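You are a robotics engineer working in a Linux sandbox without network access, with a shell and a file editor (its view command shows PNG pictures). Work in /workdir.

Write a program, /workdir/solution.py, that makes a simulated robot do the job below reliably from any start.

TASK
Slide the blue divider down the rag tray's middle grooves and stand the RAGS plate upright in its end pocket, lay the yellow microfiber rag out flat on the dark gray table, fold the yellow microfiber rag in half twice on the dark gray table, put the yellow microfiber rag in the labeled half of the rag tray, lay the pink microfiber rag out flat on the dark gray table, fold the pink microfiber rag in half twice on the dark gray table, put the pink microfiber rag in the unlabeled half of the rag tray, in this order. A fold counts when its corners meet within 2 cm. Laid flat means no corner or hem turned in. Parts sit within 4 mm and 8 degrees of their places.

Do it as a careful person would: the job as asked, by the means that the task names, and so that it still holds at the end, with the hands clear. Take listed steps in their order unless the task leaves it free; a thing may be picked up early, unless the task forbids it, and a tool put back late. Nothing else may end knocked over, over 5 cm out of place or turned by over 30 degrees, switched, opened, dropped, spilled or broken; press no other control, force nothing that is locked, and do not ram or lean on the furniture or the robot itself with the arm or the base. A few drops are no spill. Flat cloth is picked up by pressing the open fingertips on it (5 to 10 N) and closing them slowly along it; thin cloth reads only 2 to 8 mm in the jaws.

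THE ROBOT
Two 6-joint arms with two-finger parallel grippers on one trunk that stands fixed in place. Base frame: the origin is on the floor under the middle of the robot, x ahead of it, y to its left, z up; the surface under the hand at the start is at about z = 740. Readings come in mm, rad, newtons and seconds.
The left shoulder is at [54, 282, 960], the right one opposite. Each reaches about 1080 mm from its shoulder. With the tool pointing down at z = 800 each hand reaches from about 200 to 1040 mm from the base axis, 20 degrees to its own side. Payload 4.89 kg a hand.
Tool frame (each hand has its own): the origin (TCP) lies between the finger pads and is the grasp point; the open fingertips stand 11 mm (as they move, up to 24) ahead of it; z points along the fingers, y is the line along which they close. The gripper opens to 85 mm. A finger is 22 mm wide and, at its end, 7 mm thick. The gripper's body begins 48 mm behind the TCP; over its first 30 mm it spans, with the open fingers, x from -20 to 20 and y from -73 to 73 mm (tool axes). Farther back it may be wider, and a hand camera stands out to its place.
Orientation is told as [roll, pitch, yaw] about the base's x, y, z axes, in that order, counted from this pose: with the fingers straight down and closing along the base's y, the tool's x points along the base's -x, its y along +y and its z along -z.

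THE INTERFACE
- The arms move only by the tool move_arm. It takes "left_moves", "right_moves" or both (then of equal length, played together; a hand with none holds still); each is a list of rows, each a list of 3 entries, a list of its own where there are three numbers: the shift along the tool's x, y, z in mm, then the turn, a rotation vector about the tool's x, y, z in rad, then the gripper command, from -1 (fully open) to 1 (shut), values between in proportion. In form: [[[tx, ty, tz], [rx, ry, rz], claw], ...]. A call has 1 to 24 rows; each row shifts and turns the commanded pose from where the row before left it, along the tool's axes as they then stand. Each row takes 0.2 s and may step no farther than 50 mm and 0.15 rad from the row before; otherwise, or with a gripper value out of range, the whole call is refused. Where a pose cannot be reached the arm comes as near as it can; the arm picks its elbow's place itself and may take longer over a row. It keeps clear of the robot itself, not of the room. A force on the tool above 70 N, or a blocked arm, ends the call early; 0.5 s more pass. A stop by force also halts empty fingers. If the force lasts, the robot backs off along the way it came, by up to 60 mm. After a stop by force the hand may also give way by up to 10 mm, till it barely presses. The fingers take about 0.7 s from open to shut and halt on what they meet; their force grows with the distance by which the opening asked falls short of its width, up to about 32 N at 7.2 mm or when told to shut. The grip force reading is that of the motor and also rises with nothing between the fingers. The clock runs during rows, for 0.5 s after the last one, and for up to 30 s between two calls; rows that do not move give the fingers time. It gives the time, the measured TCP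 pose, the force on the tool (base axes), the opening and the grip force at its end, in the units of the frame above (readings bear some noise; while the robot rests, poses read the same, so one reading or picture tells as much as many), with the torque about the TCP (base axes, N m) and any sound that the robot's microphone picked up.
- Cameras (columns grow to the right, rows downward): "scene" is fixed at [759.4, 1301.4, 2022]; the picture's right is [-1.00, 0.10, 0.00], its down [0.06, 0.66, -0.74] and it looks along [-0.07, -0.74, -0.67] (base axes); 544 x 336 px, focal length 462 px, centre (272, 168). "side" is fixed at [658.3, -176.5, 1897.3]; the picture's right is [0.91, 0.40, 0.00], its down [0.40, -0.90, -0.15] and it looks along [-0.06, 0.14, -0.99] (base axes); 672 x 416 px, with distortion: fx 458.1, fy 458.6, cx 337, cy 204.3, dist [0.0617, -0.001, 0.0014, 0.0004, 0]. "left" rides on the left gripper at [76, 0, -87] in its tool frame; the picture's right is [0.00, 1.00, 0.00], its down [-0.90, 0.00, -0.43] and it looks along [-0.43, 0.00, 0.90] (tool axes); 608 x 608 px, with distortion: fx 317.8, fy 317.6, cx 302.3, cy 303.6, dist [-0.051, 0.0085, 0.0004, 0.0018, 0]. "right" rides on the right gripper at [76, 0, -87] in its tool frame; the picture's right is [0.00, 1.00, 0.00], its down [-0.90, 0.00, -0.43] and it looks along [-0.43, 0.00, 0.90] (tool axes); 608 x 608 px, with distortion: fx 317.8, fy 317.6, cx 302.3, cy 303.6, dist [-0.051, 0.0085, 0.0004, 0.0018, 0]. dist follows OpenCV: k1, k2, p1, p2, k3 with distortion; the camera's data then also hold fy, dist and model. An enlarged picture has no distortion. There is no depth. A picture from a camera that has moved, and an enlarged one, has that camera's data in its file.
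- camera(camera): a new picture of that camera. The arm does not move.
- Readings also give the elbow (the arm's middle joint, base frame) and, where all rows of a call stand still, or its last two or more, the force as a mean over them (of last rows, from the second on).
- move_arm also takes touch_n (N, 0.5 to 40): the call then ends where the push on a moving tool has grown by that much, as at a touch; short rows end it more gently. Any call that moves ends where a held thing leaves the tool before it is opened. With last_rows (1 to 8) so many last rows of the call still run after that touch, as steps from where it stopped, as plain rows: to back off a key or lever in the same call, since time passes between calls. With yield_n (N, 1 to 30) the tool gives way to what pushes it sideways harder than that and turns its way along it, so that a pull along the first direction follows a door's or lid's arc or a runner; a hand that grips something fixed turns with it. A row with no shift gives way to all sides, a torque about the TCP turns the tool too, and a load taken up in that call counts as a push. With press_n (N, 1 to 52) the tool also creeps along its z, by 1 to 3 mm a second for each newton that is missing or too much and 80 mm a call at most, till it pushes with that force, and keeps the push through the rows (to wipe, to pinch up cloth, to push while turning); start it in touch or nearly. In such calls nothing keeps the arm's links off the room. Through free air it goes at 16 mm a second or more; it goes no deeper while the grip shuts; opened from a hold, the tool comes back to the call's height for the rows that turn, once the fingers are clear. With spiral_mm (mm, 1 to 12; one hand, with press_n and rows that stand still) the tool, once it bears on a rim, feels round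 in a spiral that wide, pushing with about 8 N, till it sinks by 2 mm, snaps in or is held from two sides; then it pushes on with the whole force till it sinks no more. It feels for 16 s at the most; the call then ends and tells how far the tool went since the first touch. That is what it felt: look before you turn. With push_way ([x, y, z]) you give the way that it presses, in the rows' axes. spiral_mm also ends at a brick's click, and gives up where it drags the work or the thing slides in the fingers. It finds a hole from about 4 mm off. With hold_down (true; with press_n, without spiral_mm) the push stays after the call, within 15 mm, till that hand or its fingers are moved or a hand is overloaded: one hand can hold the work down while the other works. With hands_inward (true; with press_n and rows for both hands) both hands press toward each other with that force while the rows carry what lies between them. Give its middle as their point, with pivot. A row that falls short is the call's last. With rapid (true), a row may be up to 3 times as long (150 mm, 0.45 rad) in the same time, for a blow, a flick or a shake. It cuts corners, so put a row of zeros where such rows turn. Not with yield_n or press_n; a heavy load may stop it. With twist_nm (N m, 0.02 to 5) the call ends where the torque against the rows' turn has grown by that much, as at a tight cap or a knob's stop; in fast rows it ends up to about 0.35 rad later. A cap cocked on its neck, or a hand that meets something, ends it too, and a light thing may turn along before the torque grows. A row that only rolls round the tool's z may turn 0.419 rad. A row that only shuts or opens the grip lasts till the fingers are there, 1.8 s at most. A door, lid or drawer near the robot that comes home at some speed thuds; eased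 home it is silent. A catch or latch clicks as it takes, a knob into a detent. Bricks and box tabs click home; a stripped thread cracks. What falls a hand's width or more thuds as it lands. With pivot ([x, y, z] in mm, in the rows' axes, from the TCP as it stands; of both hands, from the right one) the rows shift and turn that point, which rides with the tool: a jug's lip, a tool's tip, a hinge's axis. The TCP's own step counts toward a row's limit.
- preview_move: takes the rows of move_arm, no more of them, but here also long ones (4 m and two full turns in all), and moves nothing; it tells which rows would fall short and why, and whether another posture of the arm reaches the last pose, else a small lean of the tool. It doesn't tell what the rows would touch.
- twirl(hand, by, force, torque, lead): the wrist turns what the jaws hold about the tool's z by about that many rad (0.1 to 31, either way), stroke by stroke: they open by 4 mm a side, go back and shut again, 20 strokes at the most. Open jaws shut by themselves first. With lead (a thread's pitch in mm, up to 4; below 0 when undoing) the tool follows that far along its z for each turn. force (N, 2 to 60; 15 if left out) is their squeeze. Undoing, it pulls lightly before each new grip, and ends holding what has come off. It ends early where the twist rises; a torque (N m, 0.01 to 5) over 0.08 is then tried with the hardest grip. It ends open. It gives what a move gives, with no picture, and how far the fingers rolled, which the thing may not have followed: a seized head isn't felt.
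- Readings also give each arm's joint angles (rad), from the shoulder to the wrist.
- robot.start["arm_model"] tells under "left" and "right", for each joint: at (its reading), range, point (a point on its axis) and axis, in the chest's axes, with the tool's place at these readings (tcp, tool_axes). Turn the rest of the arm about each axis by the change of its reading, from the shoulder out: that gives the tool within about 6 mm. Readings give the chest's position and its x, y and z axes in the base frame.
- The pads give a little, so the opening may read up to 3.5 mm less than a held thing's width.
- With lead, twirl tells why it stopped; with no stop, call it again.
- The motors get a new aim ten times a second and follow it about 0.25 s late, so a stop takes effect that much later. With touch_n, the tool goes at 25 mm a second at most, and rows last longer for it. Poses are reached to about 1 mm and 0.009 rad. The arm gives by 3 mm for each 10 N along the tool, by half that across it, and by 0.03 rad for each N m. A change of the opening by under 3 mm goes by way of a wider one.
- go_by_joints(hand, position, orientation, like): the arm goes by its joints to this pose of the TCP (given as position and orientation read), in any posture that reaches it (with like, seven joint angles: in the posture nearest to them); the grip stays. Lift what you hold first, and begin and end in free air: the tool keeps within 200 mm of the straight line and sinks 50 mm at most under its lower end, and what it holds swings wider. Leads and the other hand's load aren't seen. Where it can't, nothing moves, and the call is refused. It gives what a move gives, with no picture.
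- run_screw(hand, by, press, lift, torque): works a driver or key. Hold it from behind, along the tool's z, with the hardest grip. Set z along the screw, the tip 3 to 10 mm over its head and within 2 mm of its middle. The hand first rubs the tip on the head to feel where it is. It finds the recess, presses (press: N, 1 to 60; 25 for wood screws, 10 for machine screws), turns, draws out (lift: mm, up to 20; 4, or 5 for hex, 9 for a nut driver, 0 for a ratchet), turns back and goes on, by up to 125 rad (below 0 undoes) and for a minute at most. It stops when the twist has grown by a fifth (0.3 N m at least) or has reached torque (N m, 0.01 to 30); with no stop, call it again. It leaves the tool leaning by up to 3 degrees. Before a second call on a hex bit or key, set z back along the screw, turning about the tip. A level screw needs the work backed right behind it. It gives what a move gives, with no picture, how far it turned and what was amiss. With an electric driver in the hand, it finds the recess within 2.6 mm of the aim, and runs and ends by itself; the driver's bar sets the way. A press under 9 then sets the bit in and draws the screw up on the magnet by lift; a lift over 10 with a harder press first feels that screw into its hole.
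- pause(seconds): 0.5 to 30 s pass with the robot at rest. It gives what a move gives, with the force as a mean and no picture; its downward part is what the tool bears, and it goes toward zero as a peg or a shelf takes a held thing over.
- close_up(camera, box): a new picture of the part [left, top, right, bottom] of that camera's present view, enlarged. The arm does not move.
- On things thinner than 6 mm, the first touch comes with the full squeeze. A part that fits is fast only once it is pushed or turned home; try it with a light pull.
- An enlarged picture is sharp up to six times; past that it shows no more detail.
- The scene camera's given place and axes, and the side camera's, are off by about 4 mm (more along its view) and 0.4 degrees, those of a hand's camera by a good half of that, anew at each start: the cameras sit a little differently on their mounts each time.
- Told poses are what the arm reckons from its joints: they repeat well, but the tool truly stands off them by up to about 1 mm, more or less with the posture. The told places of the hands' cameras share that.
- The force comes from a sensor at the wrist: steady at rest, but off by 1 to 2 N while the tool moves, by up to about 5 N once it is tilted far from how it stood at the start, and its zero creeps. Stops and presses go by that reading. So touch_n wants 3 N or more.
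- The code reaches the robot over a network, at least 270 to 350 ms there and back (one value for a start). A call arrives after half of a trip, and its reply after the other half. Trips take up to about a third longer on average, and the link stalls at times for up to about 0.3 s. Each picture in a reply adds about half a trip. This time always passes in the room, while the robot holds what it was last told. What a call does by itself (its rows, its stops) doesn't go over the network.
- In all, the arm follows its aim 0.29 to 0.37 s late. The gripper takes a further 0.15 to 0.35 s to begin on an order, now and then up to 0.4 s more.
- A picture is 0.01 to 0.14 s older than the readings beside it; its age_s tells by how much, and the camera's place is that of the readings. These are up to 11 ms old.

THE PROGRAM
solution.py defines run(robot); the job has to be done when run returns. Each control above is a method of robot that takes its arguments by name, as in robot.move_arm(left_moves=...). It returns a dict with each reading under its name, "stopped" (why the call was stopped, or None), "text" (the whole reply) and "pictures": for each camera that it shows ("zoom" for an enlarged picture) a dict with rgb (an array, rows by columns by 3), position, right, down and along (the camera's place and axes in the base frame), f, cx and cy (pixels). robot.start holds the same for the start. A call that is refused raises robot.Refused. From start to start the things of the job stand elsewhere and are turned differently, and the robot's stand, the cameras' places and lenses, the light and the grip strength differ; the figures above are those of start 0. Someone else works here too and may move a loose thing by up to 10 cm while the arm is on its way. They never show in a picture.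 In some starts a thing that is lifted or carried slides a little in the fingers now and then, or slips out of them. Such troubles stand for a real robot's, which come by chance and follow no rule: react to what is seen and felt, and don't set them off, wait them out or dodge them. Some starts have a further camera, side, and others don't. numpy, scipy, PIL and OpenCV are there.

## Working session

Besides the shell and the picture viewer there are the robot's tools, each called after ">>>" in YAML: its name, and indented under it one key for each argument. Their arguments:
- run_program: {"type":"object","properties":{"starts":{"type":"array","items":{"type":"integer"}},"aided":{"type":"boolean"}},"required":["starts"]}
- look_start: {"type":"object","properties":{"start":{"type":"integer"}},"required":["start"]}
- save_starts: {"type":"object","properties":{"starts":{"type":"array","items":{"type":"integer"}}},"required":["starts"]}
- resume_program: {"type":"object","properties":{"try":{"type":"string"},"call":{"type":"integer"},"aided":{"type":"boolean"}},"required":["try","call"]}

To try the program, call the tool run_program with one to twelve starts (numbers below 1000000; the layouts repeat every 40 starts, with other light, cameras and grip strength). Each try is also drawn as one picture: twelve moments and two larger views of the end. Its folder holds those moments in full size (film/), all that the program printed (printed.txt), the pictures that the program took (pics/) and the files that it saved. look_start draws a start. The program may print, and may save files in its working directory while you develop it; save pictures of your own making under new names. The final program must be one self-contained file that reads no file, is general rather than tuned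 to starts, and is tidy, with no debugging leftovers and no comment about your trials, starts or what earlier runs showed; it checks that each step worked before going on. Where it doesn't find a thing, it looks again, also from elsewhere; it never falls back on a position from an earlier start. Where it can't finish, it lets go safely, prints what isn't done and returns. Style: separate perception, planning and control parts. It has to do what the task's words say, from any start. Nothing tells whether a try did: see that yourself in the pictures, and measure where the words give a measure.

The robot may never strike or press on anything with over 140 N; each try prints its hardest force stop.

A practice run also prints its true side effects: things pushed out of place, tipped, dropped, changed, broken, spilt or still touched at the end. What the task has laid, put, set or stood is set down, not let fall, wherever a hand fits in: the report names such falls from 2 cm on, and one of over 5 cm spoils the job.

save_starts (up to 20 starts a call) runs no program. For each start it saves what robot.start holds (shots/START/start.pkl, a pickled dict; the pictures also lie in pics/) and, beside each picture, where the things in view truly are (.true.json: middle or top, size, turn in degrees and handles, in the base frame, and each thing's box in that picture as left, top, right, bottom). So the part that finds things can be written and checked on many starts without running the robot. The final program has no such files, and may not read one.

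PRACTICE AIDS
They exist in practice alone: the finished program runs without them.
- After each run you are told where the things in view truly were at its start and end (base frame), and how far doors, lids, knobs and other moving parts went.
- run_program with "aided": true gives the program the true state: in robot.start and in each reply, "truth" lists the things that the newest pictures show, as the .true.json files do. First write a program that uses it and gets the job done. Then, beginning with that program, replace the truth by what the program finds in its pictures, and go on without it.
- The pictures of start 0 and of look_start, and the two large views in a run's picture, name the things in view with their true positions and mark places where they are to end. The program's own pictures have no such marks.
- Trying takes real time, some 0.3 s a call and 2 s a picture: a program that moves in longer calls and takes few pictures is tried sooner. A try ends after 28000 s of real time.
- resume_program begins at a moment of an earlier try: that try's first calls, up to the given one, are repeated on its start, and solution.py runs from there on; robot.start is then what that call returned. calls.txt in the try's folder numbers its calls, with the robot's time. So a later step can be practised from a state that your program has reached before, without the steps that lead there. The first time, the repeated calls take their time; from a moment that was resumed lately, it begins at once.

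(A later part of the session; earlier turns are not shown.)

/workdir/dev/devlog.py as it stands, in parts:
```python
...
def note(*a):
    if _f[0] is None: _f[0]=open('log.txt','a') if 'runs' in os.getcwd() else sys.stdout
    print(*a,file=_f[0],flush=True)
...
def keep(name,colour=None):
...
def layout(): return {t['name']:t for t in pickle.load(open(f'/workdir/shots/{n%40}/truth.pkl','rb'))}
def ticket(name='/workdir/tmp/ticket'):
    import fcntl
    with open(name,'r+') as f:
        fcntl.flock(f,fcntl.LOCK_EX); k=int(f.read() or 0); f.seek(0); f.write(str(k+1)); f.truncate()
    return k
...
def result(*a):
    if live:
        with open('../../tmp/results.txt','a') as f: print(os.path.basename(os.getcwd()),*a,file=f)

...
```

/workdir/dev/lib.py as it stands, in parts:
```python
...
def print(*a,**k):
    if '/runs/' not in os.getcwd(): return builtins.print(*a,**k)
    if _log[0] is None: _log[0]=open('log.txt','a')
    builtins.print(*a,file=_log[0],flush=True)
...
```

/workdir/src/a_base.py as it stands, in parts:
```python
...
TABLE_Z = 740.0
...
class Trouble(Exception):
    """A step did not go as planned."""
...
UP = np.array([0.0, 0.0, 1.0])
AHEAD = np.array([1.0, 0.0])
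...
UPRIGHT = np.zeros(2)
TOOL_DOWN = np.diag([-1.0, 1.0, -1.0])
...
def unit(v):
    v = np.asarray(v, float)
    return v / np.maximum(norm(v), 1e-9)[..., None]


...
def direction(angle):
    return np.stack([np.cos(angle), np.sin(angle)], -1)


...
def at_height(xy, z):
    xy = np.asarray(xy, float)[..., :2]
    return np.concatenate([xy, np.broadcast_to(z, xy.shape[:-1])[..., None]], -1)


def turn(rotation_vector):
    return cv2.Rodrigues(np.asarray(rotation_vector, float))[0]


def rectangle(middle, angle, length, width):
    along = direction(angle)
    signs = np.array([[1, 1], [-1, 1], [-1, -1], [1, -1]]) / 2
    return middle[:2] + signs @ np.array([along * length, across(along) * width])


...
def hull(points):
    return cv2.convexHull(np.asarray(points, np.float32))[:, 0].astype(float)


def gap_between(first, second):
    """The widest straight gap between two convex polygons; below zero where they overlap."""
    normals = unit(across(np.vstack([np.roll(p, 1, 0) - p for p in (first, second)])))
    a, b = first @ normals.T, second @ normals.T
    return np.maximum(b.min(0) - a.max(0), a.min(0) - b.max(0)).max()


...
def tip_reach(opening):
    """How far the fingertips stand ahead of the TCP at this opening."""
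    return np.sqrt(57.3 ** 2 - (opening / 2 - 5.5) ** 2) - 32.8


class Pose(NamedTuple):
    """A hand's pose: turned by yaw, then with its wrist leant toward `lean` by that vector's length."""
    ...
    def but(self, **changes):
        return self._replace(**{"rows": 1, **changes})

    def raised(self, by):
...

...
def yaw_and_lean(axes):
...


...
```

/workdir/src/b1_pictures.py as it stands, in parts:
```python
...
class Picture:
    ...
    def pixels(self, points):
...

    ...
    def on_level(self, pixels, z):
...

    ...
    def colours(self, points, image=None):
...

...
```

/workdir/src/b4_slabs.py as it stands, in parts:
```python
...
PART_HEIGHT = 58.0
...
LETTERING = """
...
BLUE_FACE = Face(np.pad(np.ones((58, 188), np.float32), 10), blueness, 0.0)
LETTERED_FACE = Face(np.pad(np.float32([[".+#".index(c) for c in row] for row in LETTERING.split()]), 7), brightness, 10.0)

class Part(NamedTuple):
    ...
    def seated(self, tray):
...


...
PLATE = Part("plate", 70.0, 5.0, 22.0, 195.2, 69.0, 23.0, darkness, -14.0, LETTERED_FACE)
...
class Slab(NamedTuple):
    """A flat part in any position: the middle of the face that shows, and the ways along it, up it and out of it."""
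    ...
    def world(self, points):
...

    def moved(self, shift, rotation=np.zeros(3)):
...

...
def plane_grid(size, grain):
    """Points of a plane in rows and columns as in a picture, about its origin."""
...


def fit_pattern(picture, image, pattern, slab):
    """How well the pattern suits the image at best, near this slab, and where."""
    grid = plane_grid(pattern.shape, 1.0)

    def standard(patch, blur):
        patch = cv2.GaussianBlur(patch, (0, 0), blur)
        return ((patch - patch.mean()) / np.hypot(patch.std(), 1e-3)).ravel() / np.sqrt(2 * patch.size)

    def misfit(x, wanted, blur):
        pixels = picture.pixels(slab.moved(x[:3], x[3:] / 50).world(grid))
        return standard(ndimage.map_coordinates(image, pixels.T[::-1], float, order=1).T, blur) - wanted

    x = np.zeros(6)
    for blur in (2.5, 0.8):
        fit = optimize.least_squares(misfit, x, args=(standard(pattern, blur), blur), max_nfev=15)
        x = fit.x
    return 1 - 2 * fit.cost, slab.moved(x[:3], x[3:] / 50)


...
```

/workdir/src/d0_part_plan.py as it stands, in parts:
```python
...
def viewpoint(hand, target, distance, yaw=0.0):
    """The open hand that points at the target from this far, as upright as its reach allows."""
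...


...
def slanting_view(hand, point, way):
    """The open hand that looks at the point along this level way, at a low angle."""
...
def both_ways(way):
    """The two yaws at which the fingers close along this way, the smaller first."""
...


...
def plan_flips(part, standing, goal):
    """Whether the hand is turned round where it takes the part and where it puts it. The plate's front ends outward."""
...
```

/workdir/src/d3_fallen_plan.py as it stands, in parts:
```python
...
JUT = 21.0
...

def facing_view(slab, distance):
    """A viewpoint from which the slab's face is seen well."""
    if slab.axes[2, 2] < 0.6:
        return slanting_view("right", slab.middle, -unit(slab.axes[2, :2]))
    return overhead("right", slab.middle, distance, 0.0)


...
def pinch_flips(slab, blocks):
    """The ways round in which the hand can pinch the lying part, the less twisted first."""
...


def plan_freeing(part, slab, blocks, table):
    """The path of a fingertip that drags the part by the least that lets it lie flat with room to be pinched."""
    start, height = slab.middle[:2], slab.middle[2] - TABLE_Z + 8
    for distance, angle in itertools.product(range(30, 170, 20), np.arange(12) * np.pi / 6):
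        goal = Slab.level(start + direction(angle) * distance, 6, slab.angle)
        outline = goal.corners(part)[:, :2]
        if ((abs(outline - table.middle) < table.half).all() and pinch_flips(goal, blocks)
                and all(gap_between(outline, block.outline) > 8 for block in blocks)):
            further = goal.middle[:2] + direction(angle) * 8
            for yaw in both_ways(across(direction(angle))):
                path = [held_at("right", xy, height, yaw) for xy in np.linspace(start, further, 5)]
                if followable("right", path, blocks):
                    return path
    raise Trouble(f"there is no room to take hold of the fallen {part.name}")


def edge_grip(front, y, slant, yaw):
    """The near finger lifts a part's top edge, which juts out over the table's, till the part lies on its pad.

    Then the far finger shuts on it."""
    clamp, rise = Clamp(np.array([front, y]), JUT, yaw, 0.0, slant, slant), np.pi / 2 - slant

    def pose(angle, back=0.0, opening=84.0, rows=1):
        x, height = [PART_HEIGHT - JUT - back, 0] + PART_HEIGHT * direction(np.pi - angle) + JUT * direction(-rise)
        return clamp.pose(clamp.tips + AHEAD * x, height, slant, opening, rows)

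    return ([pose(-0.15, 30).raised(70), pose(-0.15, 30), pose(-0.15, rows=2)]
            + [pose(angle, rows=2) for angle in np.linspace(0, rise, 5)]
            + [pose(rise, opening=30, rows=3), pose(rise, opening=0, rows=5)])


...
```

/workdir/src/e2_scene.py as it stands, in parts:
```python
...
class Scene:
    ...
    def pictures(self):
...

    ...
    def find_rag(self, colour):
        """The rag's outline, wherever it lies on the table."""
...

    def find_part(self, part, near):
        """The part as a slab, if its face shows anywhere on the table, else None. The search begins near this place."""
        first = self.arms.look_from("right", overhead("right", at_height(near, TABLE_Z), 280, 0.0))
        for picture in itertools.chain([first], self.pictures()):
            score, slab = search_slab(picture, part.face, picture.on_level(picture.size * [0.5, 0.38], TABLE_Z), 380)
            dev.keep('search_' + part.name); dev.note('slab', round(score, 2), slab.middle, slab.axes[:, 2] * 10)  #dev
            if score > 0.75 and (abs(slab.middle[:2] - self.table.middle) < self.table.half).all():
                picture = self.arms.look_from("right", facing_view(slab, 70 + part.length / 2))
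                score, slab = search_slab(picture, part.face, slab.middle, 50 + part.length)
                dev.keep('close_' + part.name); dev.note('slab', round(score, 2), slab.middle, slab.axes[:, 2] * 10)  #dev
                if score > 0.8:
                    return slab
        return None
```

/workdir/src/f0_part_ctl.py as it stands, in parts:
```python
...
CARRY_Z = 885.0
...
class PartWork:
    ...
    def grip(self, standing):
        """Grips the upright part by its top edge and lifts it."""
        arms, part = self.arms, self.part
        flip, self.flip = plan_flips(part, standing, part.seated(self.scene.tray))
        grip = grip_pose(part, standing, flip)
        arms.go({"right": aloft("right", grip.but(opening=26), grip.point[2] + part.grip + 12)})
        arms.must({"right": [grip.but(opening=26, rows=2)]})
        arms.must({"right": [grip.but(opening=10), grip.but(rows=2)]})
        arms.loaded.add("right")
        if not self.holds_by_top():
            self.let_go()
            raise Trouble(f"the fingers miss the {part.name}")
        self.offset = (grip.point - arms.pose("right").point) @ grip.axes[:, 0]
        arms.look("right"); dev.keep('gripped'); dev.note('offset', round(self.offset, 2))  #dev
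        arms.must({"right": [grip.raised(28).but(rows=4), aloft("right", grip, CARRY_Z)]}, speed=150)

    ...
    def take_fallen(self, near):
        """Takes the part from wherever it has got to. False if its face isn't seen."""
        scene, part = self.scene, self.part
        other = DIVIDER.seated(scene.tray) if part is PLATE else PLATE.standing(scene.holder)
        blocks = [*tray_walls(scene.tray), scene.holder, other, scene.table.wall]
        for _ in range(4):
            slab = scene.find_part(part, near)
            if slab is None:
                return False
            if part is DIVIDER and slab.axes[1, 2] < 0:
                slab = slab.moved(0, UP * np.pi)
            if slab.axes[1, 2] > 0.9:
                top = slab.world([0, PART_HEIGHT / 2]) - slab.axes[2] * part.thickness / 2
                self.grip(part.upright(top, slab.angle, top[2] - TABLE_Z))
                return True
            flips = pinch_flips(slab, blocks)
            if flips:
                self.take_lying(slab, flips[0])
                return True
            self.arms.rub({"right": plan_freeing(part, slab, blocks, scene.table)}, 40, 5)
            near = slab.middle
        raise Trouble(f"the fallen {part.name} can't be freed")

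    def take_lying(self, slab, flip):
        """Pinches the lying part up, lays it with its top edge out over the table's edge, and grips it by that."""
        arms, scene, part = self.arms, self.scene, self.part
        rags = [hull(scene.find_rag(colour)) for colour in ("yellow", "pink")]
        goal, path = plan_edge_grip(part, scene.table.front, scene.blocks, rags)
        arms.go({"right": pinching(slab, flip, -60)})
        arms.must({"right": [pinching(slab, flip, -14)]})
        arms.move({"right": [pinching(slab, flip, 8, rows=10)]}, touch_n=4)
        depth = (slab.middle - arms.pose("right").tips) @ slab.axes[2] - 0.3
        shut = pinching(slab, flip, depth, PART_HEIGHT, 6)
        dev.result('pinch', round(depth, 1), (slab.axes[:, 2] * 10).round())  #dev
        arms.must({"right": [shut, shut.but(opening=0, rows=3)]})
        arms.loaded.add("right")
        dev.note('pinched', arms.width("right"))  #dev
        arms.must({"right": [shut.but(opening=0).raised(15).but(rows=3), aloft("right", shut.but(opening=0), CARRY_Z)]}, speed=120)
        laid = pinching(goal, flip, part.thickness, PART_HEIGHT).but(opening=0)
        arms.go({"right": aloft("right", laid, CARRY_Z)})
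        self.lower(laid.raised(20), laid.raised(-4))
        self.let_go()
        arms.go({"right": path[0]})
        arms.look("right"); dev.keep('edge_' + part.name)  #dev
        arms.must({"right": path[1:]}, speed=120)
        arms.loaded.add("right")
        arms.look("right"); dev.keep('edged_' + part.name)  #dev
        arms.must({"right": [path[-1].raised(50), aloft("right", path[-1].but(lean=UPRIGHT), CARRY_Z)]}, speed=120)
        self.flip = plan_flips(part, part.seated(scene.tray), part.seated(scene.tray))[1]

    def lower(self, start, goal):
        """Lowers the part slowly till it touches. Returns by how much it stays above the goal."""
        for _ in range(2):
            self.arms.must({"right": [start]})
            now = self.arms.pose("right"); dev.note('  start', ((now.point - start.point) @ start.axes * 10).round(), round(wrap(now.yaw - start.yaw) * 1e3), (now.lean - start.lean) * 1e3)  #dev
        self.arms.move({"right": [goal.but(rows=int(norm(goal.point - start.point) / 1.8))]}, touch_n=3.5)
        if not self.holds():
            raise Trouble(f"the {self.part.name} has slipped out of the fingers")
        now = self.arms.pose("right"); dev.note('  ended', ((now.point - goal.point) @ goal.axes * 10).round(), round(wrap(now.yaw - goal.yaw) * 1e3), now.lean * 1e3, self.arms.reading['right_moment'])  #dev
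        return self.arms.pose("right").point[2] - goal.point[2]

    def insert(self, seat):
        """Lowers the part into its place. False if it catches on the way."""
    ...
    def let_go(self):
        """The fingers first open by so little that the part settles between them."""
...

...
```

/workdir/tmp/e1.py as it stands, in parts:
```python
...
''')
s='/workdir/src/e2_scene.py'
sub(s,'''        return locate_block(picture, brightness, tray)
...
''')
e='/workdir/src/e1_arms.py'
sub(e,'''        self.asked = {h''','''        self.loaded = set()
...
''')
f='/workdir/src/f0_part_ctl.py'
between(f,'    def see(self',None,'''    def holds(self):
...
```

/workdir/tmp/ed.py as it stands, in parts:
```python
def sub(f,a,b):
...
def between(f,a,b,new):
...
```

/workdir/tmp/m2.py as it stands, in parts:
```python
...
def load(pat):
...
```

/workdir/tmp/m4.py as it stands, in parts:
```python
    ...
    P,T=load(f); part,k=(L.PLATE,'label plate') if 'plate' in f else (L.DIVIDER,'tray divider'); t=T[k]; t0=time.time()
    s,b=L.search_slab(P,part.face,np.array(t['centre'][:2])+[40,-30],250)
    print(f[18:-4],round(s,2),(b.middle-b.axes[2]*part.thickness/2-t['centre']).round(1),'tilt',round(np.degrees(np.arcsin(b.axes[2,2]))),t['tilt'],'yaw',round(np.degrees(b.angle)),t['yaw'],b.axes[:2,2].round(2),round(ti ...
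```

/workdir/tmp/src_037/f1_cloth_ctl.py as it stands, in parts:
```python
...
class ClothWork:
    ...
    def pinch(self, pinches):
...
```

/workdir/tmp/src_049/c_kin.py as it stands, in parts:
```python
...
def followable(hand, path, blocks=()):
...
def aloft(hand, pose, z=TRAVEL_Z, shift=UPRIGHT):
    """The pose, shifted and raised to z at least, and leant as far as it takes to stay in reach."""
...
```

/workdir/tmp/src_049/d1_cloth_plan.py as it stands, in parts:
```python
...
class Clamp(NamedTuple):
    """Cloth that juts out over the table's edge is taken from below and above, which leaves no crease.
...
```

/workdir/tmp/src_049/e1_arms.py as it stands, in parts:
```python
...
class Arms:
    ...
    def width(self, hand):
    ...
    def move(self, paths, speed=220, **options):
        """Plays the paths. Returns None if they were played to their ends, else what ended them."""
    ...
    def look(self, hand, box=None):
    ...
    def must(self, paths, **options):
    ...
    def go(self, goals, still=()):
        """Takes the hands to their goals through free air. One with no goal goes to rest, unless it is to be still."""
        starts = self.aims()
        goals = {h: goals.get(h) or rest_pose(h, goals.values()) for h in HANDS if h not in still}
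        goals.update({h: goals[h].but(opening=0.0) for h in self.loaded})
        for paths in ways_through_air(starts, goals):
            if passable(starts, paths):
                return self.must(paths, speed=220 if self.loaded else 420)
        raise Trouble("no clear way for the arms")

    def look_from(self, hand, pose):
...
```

```bash
cd /workdir; python3 - <<'E'
import sys; sys.path.insert(0,'/workdir/tmp')
from ed import *
f='/workdir/src/b4_slabs.py'
sub(f,"for row in LETTERING.split()]), 7)","for row in LETTERING.split()]), 5)")
between(f,'def fit_pattern',None,'''def fit_pattern(pictures, face, slab):
    """How well the face's pattern suits the pictures at best near this slab, and where."""
    grid, images = plane_grid(face.pattern.shape, 1.0), [face.feature(picture.rgb) for picture in pictures]

    def standard(patch, blur):
        patch = cv2.GaussianBlur(patch, (0, 0), blur)
        return ((patch - patch.mean()) / np.hypot(patch.std(), 1e-3)).ravel() / np.sqrt(2 * patch.size)

    def misfit(x, wanted, blur):
        points = slab.moved(x[:3], x[3:] / 50).world(grid)
        patches = [ndimage.map_coordinates(image, picture.pixels(points).T[::-1], float, order=1).T
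                   for picture, image in zip(pictures, images)]
        return np.hstack([standard(patch, blur) - wanted for patch in patches])

    x = np.zeros(6)
    for blur in (2.5, 0.8):
        fit = optimize.least_squares(misfit, x, args=(standard(face.pattern, blur), blur), max_nfev=15)
        x = fit.x
    return 1 - 2 * fit.cost / len(pictures), slab.moved(x[:3], x[3:] / 50)


def match_level(picture, face, middle, half, height):
    """The level slab at this height, within this distance of the middle, that looks most like the face's pattern."""
    grain, image, matches = 1.5, face.feature(picture.rgb), []
    pattern = cv2.resize(face.pattern, None, fx=1 / grain, fy=1 / grain, interpolation=cv2.INTER_AREA)
    grid = plane_grid([int(2 * half / grain)] * 2, grain)
    dither = np.float32(6 * (-1) ** np.indices(grid.shape[:2]).sum(0))
    for angle in np.arange(0, 2 * np.pi, 0.12):
        level = Slab.level(middle, height, angle)
        score = cv2.matchTemplate(picture.colours(level.world(grid), image) + dither, pattern, cv2.TM_CCOEFF_NORMED)
        at = np.array(np.unravel_index(score.argmax(), score.shape)) + np.array(pattern.shape) // 2
        matches.append((score.max(), level._replace(middle=level.world(grid[tuple(at)]))))
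    return max(matches, key=lambda match: match[0])[1]


def search_slab(pictures, face, middle, half):
    """How well the face is seen at best within this distance of the middle, and the slab that it belongs to."""
    first = pictures[0]
    guesses = [level.moved(0, np.array([tilt, 0, 0]))
               for level in (match_level(first, face, middle, half, height) for height in (6, 33))
               for tilt in (0, 0.8, -0.8, 1.5, -1.5)]
    score, slab = max((fit_pattern([first], face, guess) for guess in guesses
                       if guess.axes[2] @ (first.eye - guess.middle) > 0), key=lambda fit: fit[0])
    score, slab = fit_pattern(pictures, face, slab)
    return score, slab.moved(-slab.axes[1] * face.above)
''')
f='/workdir/src/d3_fallen_plan.py'
between(f,'def facing_view','def plan_freeing','''def facing_views(part, slab):
    """Viewpoints from which the slab's face is seen well."""
    if slab.axes[2, 2] < 0.6:
        return [aloft("right", slanting_view("right", slab.middle, -unit(slab.axes[2, :2])), 890)]
    return [viewpoint("right", slab.middle, 60 + 0.8 * part.length, yaw) for yaw in both_ways(slab.axes[0])]


class Pinch(NamedTuple):
    """A grip on a lying part's long edges, this far along it and this way round."""
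    along: float
    flip: float

    def pose(self, slab, depth, opening=72.0, rows=1):
        """The hand with its fingertips this far beyond the slab's face."""
        axes = slab.axes.T @ turn(UP * self.flip) @ TOOL_DOWN
        point = slab.world([self.along, 0]) + axes[:, 2] * (depth - tip_reach(opening))
        return Pose(point, *yaw_and_lean(axes), opening, rows)

    def is_free(self, slab, blocks):
        return slab.axes[2, 2] > 0.85 and followable("right", [self.pose(slab, depth) for depth in (-60, -3)], blocks)


def plan_pinch(part, slab, blocks):
    """The pinch nearest to the part's middle for which the hand has room; or None."""
    pinches = [Pinch(share * (part.length - 70), flip) for share in (0, 0.2, -0.2, 0.4, -0.4) for flip in (0.0, np.pi)]
    return min((pinch for pinch in pinches if pinch.is_free(slab, blocks)), default=None,
               key=lambda pinch: abs(pinch.along) + abs(pinch.pose(slab, 0).yaw))


''')
sub(f,'range(30, 170, 20)','range(30, 260, 20)')
sub(f,'''.all() and pinch_flips(goal, blocks)
                and all(gap_between(outline, block.outline) > 8 for block in blocks)):
            further = goal.middle[:2] + direction(angle) * 8''','''.all()
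                and all(gap_between(outline, block.outline) > 8 for block in blocks) and plan_pinch(part, goal, blocks)):
            further = goal.middle[:2] + direction(angle) * 12''')
between(f,'def edge_grip',None,'''def edge_grip(part, front, y, slant, yaw):
    """The fingers squeeze a part's top edge, which juts out over the table's, and tip the part up between them."""
    clamp, rise = Clamp(np.array([front, y]), JUT, yaw, 0.0, slant, slant), np.pi / 2 - slant

    def pose(angle):
        x, height = [PART_HEIGHT - JUT, 0] + PART_HEIGHT * direction(np.pi - angle) + JUT * direction(-rise)
        gap = (part.thickness + JUT * np.sin(rise - angle)) / np.cos(rise - angle)
        return clamp.pose(clamp.tips + AHEAD * x, height, slant, gap).but(opening=0.0, rows=3)

    first = pose(0)
    return [first.but(point=first.point - first.axes[:, 2] * 70, opening=48.0), first.but(opening=48.0, rows=4),
            first.but(opening=30.0, rows=2), *(pose(angle) for angle in np.linspace(0, rise, 5))]


def plan_edge_grip(part, pinch, front, blocks, rags):
    """Where on the table's front edge the part is laid, clear of all else, and the path that grips it there."""
    for slant, y in itertools.product((0.8, 0.75, 0.65), sorted(np.arange(-300, 260, 20), key=abs)):
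        room = rectangle(np.array([front + 15, y]), 0, 80, part.length + 30)
        slab = Slab.level([front + PART_HEIGHT / 2 - JUT, y], part.thickness, np.pi / 2)
        if all(gap_between(room, other) > 0 for other in [*rags, *(b.outline for b in blocks)]) and pinch.is_free(slab, blocks):
            for yaw in (np.pi / 2, -np.pi / 2):
                path = edge_grip(part, front, y, slant, yaw)
                if followable("right", path, blocks):
                    return slab, path
    raise Trouble(f"there is no room at the table's edge to take the {part.name} anew")
''')
f='/workdir/src/e1_arms.py'
sub(f,'goals[h].but(opening=0.0) for h in self.loaded','goals[h].but(opening=self.asked[h]) for h in self.loaded')
f='/workdir/src/e2_scene.py'
between(f,'            score, slab = search_slab(picture',None,'''            score, slab = search_slab([picture], part.face, picture.on_level(picture.size * [0.5, 0.38], TABLE_Z), 380)
            dev.keep('search_' + part.name); dev.note('slab', round(score, 2), slab.middle, slab.axes[:, 2] * 10)  #dev
            if score > 0.78 and (abs(slab.middle - at_height(self.table.middle, TABLE_Z + 40)) < [*self.table.half, 70]).all():
                near_by = [self.arms.look_from("right", pose) for pose in facing_views(part, slab)]
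                score, slab = search_slab(near_by, part.face, slab.middle, 50 + part.length)
                dev.keep('close_' + part.name); dev.note('slab', round(score, 2), slab.middle, slab.axes[:, 2] * 10)  #dev
                if score > 0.86:
                    return slab
        return None
''')
f='/workdir/src/f0_part_ctl.py'
sub(f,'''arms.must({"right": [grip.but(opening=26, rows=2)]})''','''arms.must({"right": [grip.but(opening=26, rows=8)]}, touch_n=8)''')
sub(f,'''            flips = pinch_flips(slab, blocks)
            if flips:
                self.take_lying(slab, flips[0])
''','''            pinch = plan_pinch(part, slab, blocks)
            if pinch:
                self.take_lying(slab, pinch)
''')
between(f,'    def take_lying','    def lower(','''    def pinch_up(self, slab, pinch):
        """Lifts a lying part by its long edges, with a light squeeze from which it doesn't spring."""
        arms = self.arms
        arms.go({"right": pinch.pose(slab, -60)})
        arms.must({"right": [pinch.pose(slab, -14)]})
        arms.move({"right": [pinch.pose(slab, 9, rows=10)]}, touch_n=4)
        depth = (slab.middle - arms.pose("right").tips) @ slab.axes[2]
        shut = pinch.pose(slab, depth, PART_HEIGHT).but(opening=PART_HEIGHT - 3)
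        arms.must({"right": [shut.but(rows=6), shut.but(rows=3)]})
        dev.result('pinch', round(depth, 1), (slab.axes[:, 2] * 10).round(), arms.width("right"), arms.reading['right_grasp_force'])  #dev
        arms.loaded.add("right")
        arms.must({"right": [shut.raised(15).but(rows=3), aloft("right", shut, CARRY_Z)]}, speed=120)
        return shut.opening

    def take_lying(self, slab, pinch):
        """Lays the part with its top edge out over the table's edge, and grips it by that."""
        arms, scene, part = self.arms, self.scene, self.part
        rags = [hull(scene.find_rag(colour)) for colour in ("yellow", "pink")]
        goal, path = plan_edge_grip(part, pinch, scene.table.front, scene.blocks, rags)
        laid = pinch.pose(goal, part.thickness, PART_HEIGHT).but(opening=self.pinch_up(slab, pinch))
        arms.go({"right": aloft("right", laid, CARRY_Z, AHEAD * 90)})
        if abs(arms.width("right") - PART_HEIGHT) > 1.7:
            arms.loaded.clear()
            raise Trouble(f"the {part.name} has slipped out of the fingers")
        arms.must({"right": [laid.raised(60)]}, speed=120)
        self.lower(laid.raised(15), laid.raised(-4))
        self.let_go()
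        arms.go({"right": path[0]})
        arms.look("right"); dev.keep('edge_' + part.name)  #dev
        arms.move({"right": path[1:]}, speed=120)
        arms.loaded.add("right")
        arms.look("right"); dev.keep('edged_' + part.name)  #dev
        arms.must({"right": [aloft("right", path[-1].raised(20), 0, AHEAD * 60),
                             aloft("right", path[-1].but(lean=UPRIGHT), CARRY_Z, AHEAD * 100)]}, speed=120)
        self.flip = plan_flips(part, part.seated(scene.tray), part.seated(scene.tray))[1]

''')
sub('/workdir/tmp/m4.py','search_slab(P,','search_slab([P],')
E
cd tmp; python3 m4.py '050_start242/17*' '050_start245/3[46]*' '050_start240/20*' | cut -c1-100; cat > m8.py <<'E'
from m2 import *
for r,a,b in ((139,10,11),(83,12,13)):
    P,T=load(f'040_start{r}/{a}*'); Q,_=load(f'040_start{r}/{b}*'); print(L.search_slab([P,Q],L.PLATE.face,np.array(T['label plate']['centre'][:2]),120))
E
python3 m8.py; cd ..; python3 build.py tmp/t_p.py; python3 dev/lint.py;  grep -h "  start" runs/050*/log.txt | head -24 | paste - - 
```

```text
start242/17_close_plate 0.67 [ 162.2 -127.5   30.6] tilt 58 90 yaw -35 -33.0 [ 0.05 -0.53] 2.0
start245/34_close_plate 0.83 [-0.8 -0.7 -1.7] tilt 69 90 yaw 134 -45.0 [0.03 0.36] 1.7
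start245/36_close_plate 0.79 [-1.  -0.7 -2.3] tilt 66 90 yaw 134 -45.0 [0.03 0.4 ] 1.8
start240/20_close_plate 0.98 [0.6 0.4 0.2] tilt 84 90 yaw -179 1.0 [-0.06  0.07] 1.8
(np.float64(0.9684049201002303), Slab(middle=array([610.32, -75.01, 746.28]), axes=array([[-0.01,  1.  , -0.07],
       [-1.  , -0.01,  0.02],
       [ 0.02,  0.07,  1.  ]])))
(np.float64(0.9542846472635234), Slab(middle=array([ 913.16, -424.96,  749.22]), axes=array([[ 0.36,  0.93,  0.01],
       [-0.93,  0.36,  0.04],
       [ 0.03, -0.03,  1.  ]])))
2304 lines
undefined {}
unused ['ClothWork', 'pixel', 'put_back', 'choose_work_places', 'park', 'put_away']
attrs set()
  start [ 5. -0. -3.] 0 [-0. -5.]	  start [ 7.  3. -2.] -1 [2. 2.]
  start [-6.  5. -0.] 5 [-1.7  2.3]	  start [-3. -5.  1.] -4 [ 3.8 -7.7]
  start [-2. -0.  5.] -2 [5.1 0.2]	  start [-2.  1. -6.] -2 [-4.6  2.8]
  start [ 5.  4. -5.] 5 [-3. -0.]	  start [-2.  4. -4.] -3 [ 2. -2.]
  start [3. 1. 1.] 4 [0. 0.]	  start [4. 1. 2.] 4 [0. 0.]
  start [-5. -3.  2.] 1 [-0.  7.]	  start [-6.  9.  3.] 0 [ 2. -2.]
  start [-6. -1. -1.] -2 [-0. -0.]	  start [ 6. -3. -0.] -2 [-0. -0.]
  start [ 6. -1.  1.] -2 [0.5 4.4]	  start [-4.  2.  2.] -2 [0.5 4.4]
  start [ 6. -3. -0.] 2 [-3.6 -4.6]	  start [-1. 10. -1.] -7 [-1.4  5.2]
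  start [ 3.  6. -0.] -3 [0.6 5. ]	  start [-5. -6.  1.] -3 [-2.5 -3.7]
  start [ 3. -5. -5.] 1 [-2.1  7.3]	  start [1. 5. 9.] 1 [-5.2 -1.4]
  start [ 7.  0. -3.] 2 [ 0. -2.]	  start [ 5.  1. -3.] 2 [ 1. -2.]
```

```bash
cd /workdir/tmp; cat > m9.py <<'E'
from m2 import *
ims=[]
for pat in ('050_start242/17*','050_start245/34*','050_start240/20*'):
    P,T=load(pat); t=T['label plate']; s,b=L.search_slab([P],L.PLATE.face,np.array(t['centre'][:2]),120)
    tr=L.Slab.level(t['centre'][:2],t['foot_top_z'][1]-740,np.radians(t['yaw']))
    ims.append(np.vstack([P.colours(x.world(L.plane_grid((230,300),0.3))) for x in (tr,b)]))
cv2.imwrite('/workdir/v/a.png',np.hstack(ims)[...,::-1])
E
python3 m9.py
```

```text
(no output)
```

View /workdir/v/a.png

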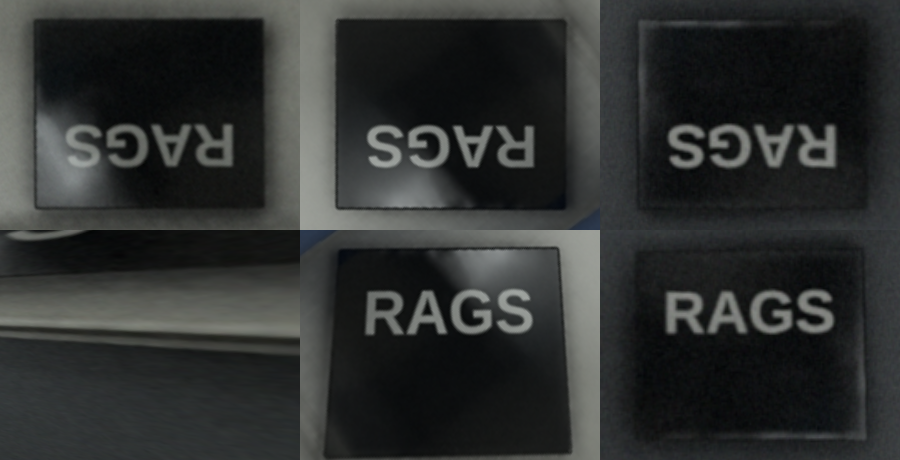

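```bash
cd /workdir; ls; wc -l src/*.py; cat src/b4_slabs.py
```

```text
build.py
dev
mont.py
pics
runs
shots
solution.py
src
start0
summ.py
tmp
v
   179 src/a_base.py
    86 src/b1_pictures.py
   175 src/b2_rags.py
   181 src/b3_blocks.py
   153 src/b4_slabs.py
   151 src/c_kin.py
   137 src/d0_part_plan.py
   127 src/d1_cloth_plan.py
   145 src/d2_fold_plan.py
    83 src/d3_fallen_plan.py
   107 src/e1_arms.py
   160 src/e2_scene.py
   258 src/f0_part_ctl.py
   340 src/f1_cloth_ctl.py
    35 src/g_job.py
  2317 total


# ---------------------------------------------------------------- perception: the flat parts

PART_HEIGHT = 58.0
CAMERA_AHEAD = 76.0
LETTERING = """
...+..+..........++..........+####+......+#####+..
#########+......####.......+########....#########.
####++####......####+.....+###+.+####..+###...###.
##+.....##+....+#####.....###.....###..+##+....++.
##+.....###....##+.##....+##+..........+###+......
##+....+##+....##..##+...###............######+...
##########....+##..+##...###....#####....+#######.
#########.....###++###...+##....#####+......+####+
###..+##+.....########+..+##+.....+##+.........###
##+...+##....+#########...###......##+.+##.....###
##+....###...##+.....##+..+###+.++###+.+###+++###+
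##+.....##+..##......###...#########+...#########.
+#......+#+..#+......+#+.....#####+......++####+..
"""


class Face(NamedTuple):
    """What tells a part's face: a pattern in this feature, with a pixel for each mm, so far above its middle."""
    pattern: np.ndarray
    feature: Callable
    above: float


BLUE_FACE = Face(np.pad(np.ones((58, 188), np.float32), 10), blueness, 0.0)
LETTERED_FACE = Face(np.pad(np.float32([[".+#".index(c) for c in row] for row in LETTERING.split()]), 5), brightness, 10.0)


class Part(NamedTuple):
    """A flat part: where it stands in the holder, where it goes along the tray, and how deep it is gripped.

    `feature` tells it from the tray; its tint, of `least_tint` or more, tells it from the holder."""
    name: str
    length: float
    thickness: float
    in_holder: float
    in_tray: float
    seat_top: float
    grip: float
    feature: Callable
    least_tint: float
    face: Face

    def upright(self, middle, angle, top):
        return Block(middle[:2], angle, np.array([self.length, self.thickness, top]))

    def standing(self, holder):
        return self.upright(holder.world([0, self.in_holder, 0]), holder.angle, 64.0)

    def seated(self, tray):
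        return self.upright(tray.world([self.in_tray, 0, 0]), tray.angle - np.pi / 2, self.seat_top)


DIVIDER = Part("divider", 188.0, 4.0, -22.0, 0.0, 61.0, 28.0, coldness, 20.0, BLUE_FACE)
PLATE = Part("plate", 70.0, 5.0, 22.0, 195.2, 69.0, 23.0, darkness, -14.0, LETTERED_FACE)


def measure_standing(picture, part, expected):
    """The upright part's exact place, against the holder's wood; None if it isn't there."""
    block = measure_block(picture, tint, expected)
    top = block and block.world([[[along * part.length, 0, block.size[2]] for along in np.linspace(-0.4, 0.4, 20)]])
    return block if block and np.median(tint(picture.colours(top))) > part.least_tint else None


def offset_in_hand(picture, part, pose):
    """How far along the tool's x an upright part sits off the fingers, by its end against the tray's floor."""
    top = tip_reach(part.thickness) - part.grip
    offsets, depth = np.arange(-15, 15, 0.2), top if part.length / 2 > CAMERA_AHEAD else top + PART_HEIGHT
    points = np.array([[[part.length / 2 + x, y, depth] for x in offsets] for y in (-0.7, 0, 0.7)])
    profile = picture.colours(pose.point + points @ pose.axes.T, part.feature(picture.rgb)).mean(0)
    return offsets[0] + 0.2 * steepest_drops(profile[None], 2.0)[0][0]


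class Slab(NamedTuple):
    """A flat part in any position: the middle of the face that shows, and the ways along it, up it and out of it."""
    middle: np.ndarray
    axes: np.ndarray

    @classmethod
    def level(cls, middle, height, angle):
        return cls(at_height(middle, TABLE_Z + height), turn(UP * angle).T)

    @property
    def angle(self):
        return heading(self.axes[0])

    def world(self, points):
        return self.middle + np.asarray(points, float) @ self.axes[:2]

    def moved(self, shift, rotation=np.zeros(3)):
        return Slab(self.middle + shift, turn(rotation).T @ self.axes)

    def corners(self, part):
        return self.world(rectangle(np.zeros(2), 0, part.length, PART_HEIGHT))


def plane_grid(size, grain):
    """Points of a plane in rows and columns as in a picture, about its origin."""
    rows, columns = np.indices(size) - (np.array(size)[:, None, None] - 1) / 2
    return np.stack([columns, -rows], -1) * grain


def fit_pattern(pictures, face, slab):
    """How well the face's pattern suits the pictures at best near this slab, and where."""
    grid, images = plane_grid(face.pattern.shape, 1.0), [face.feature(picture.rgb) for picture in pictures]

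    def standard(patch, blur):
        patch = cv2.GaussianBlur(patch, (0, 0), blur)
        return ((patch - patch.mean()) / np.hypot(patch.std(), 1e-3)).ravel() / np.sqrt(2 * patch.size)

    def misfit(x, wanted, blur):
        points = slab.moved(x[:3], x[3:] / 50).world(grid)
        patches = [ndimage.map_coordinates(image, picture.pixels(points).T[::-1], float, order=1).T
                   for picture, image in zip(pictures, images)]
        return np.hstack([standard(patch, blur) - wanted for patch in patches])

    x = np.zeros(6)
    for blur in (2.5, 0.8):
        fit = optimize.least_squares(misfit, x, args=(standard(face.pattern, blur), blur), max_nfev=15)
        x = fit.x
    return 1 - 2 * fit.cost / len(pictures), slab.moved(x[:3], x[3:] / 50)


def match_level(picture, face, middle, half, height):
    """The level slab at this height, within this distance of the middle, that looks most like the face's pattern."""
    grain, image, matches = 1.5, face.feature(picture.rgb), []
    pattern = cv2.resize(face.pattern, None, fx=1 / grain, fy=1 / grain, interpolation=cv2.INTER_AREA)
    grid = plane_grid([int(2 * half / grain)] * 2, grain)
    dither = np.float32(6 * (-1) ** np.indices(grid.shape[:2]).sum(0))
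    for angle in np.arange(0, 2 * np.pi, 0.12):
        level = Slab.level(middle, height, angle)
        score = cv2.matchTemplate(picture.colours(level.world(grid), image) + dither, pattern, cv2.TM_CCOEFF_NORMED)
        at = np.array(np.unravel_index(score.argmax(), score.shape)) + np.array(pattern.shape) // 2
        matches.append((score.max(), level._replace(middle=level.world(grid[tuple(at)]))))
    return max(matches, key=lambda match: match[0])[1]


def search_slab(pictures, face, middle, half):
    """How well the face is seen at best within this distance of the middle, and the slab that it belongs to."""
    first = pictures[0]
    guesses = [level.moved(0, np.array([tilt, 0, 0]))
               for level in (match_level(first, face, middle, half, height) for height in (6, 33))
               for tilt in (0, 0.8, -0.8, 1.5, -1.5)]
    score, slab = max((fit_pattern([first], face, guess) for guess in guesses
                       if guess.axes[2] @ (first.eye - guess.middle) > 0), key=lambda fit: fit[0])
    score, slab = fit_pattern(pictures, face, slab)
    return score, slab.moved(-slab.axes[1] * face.above)
```

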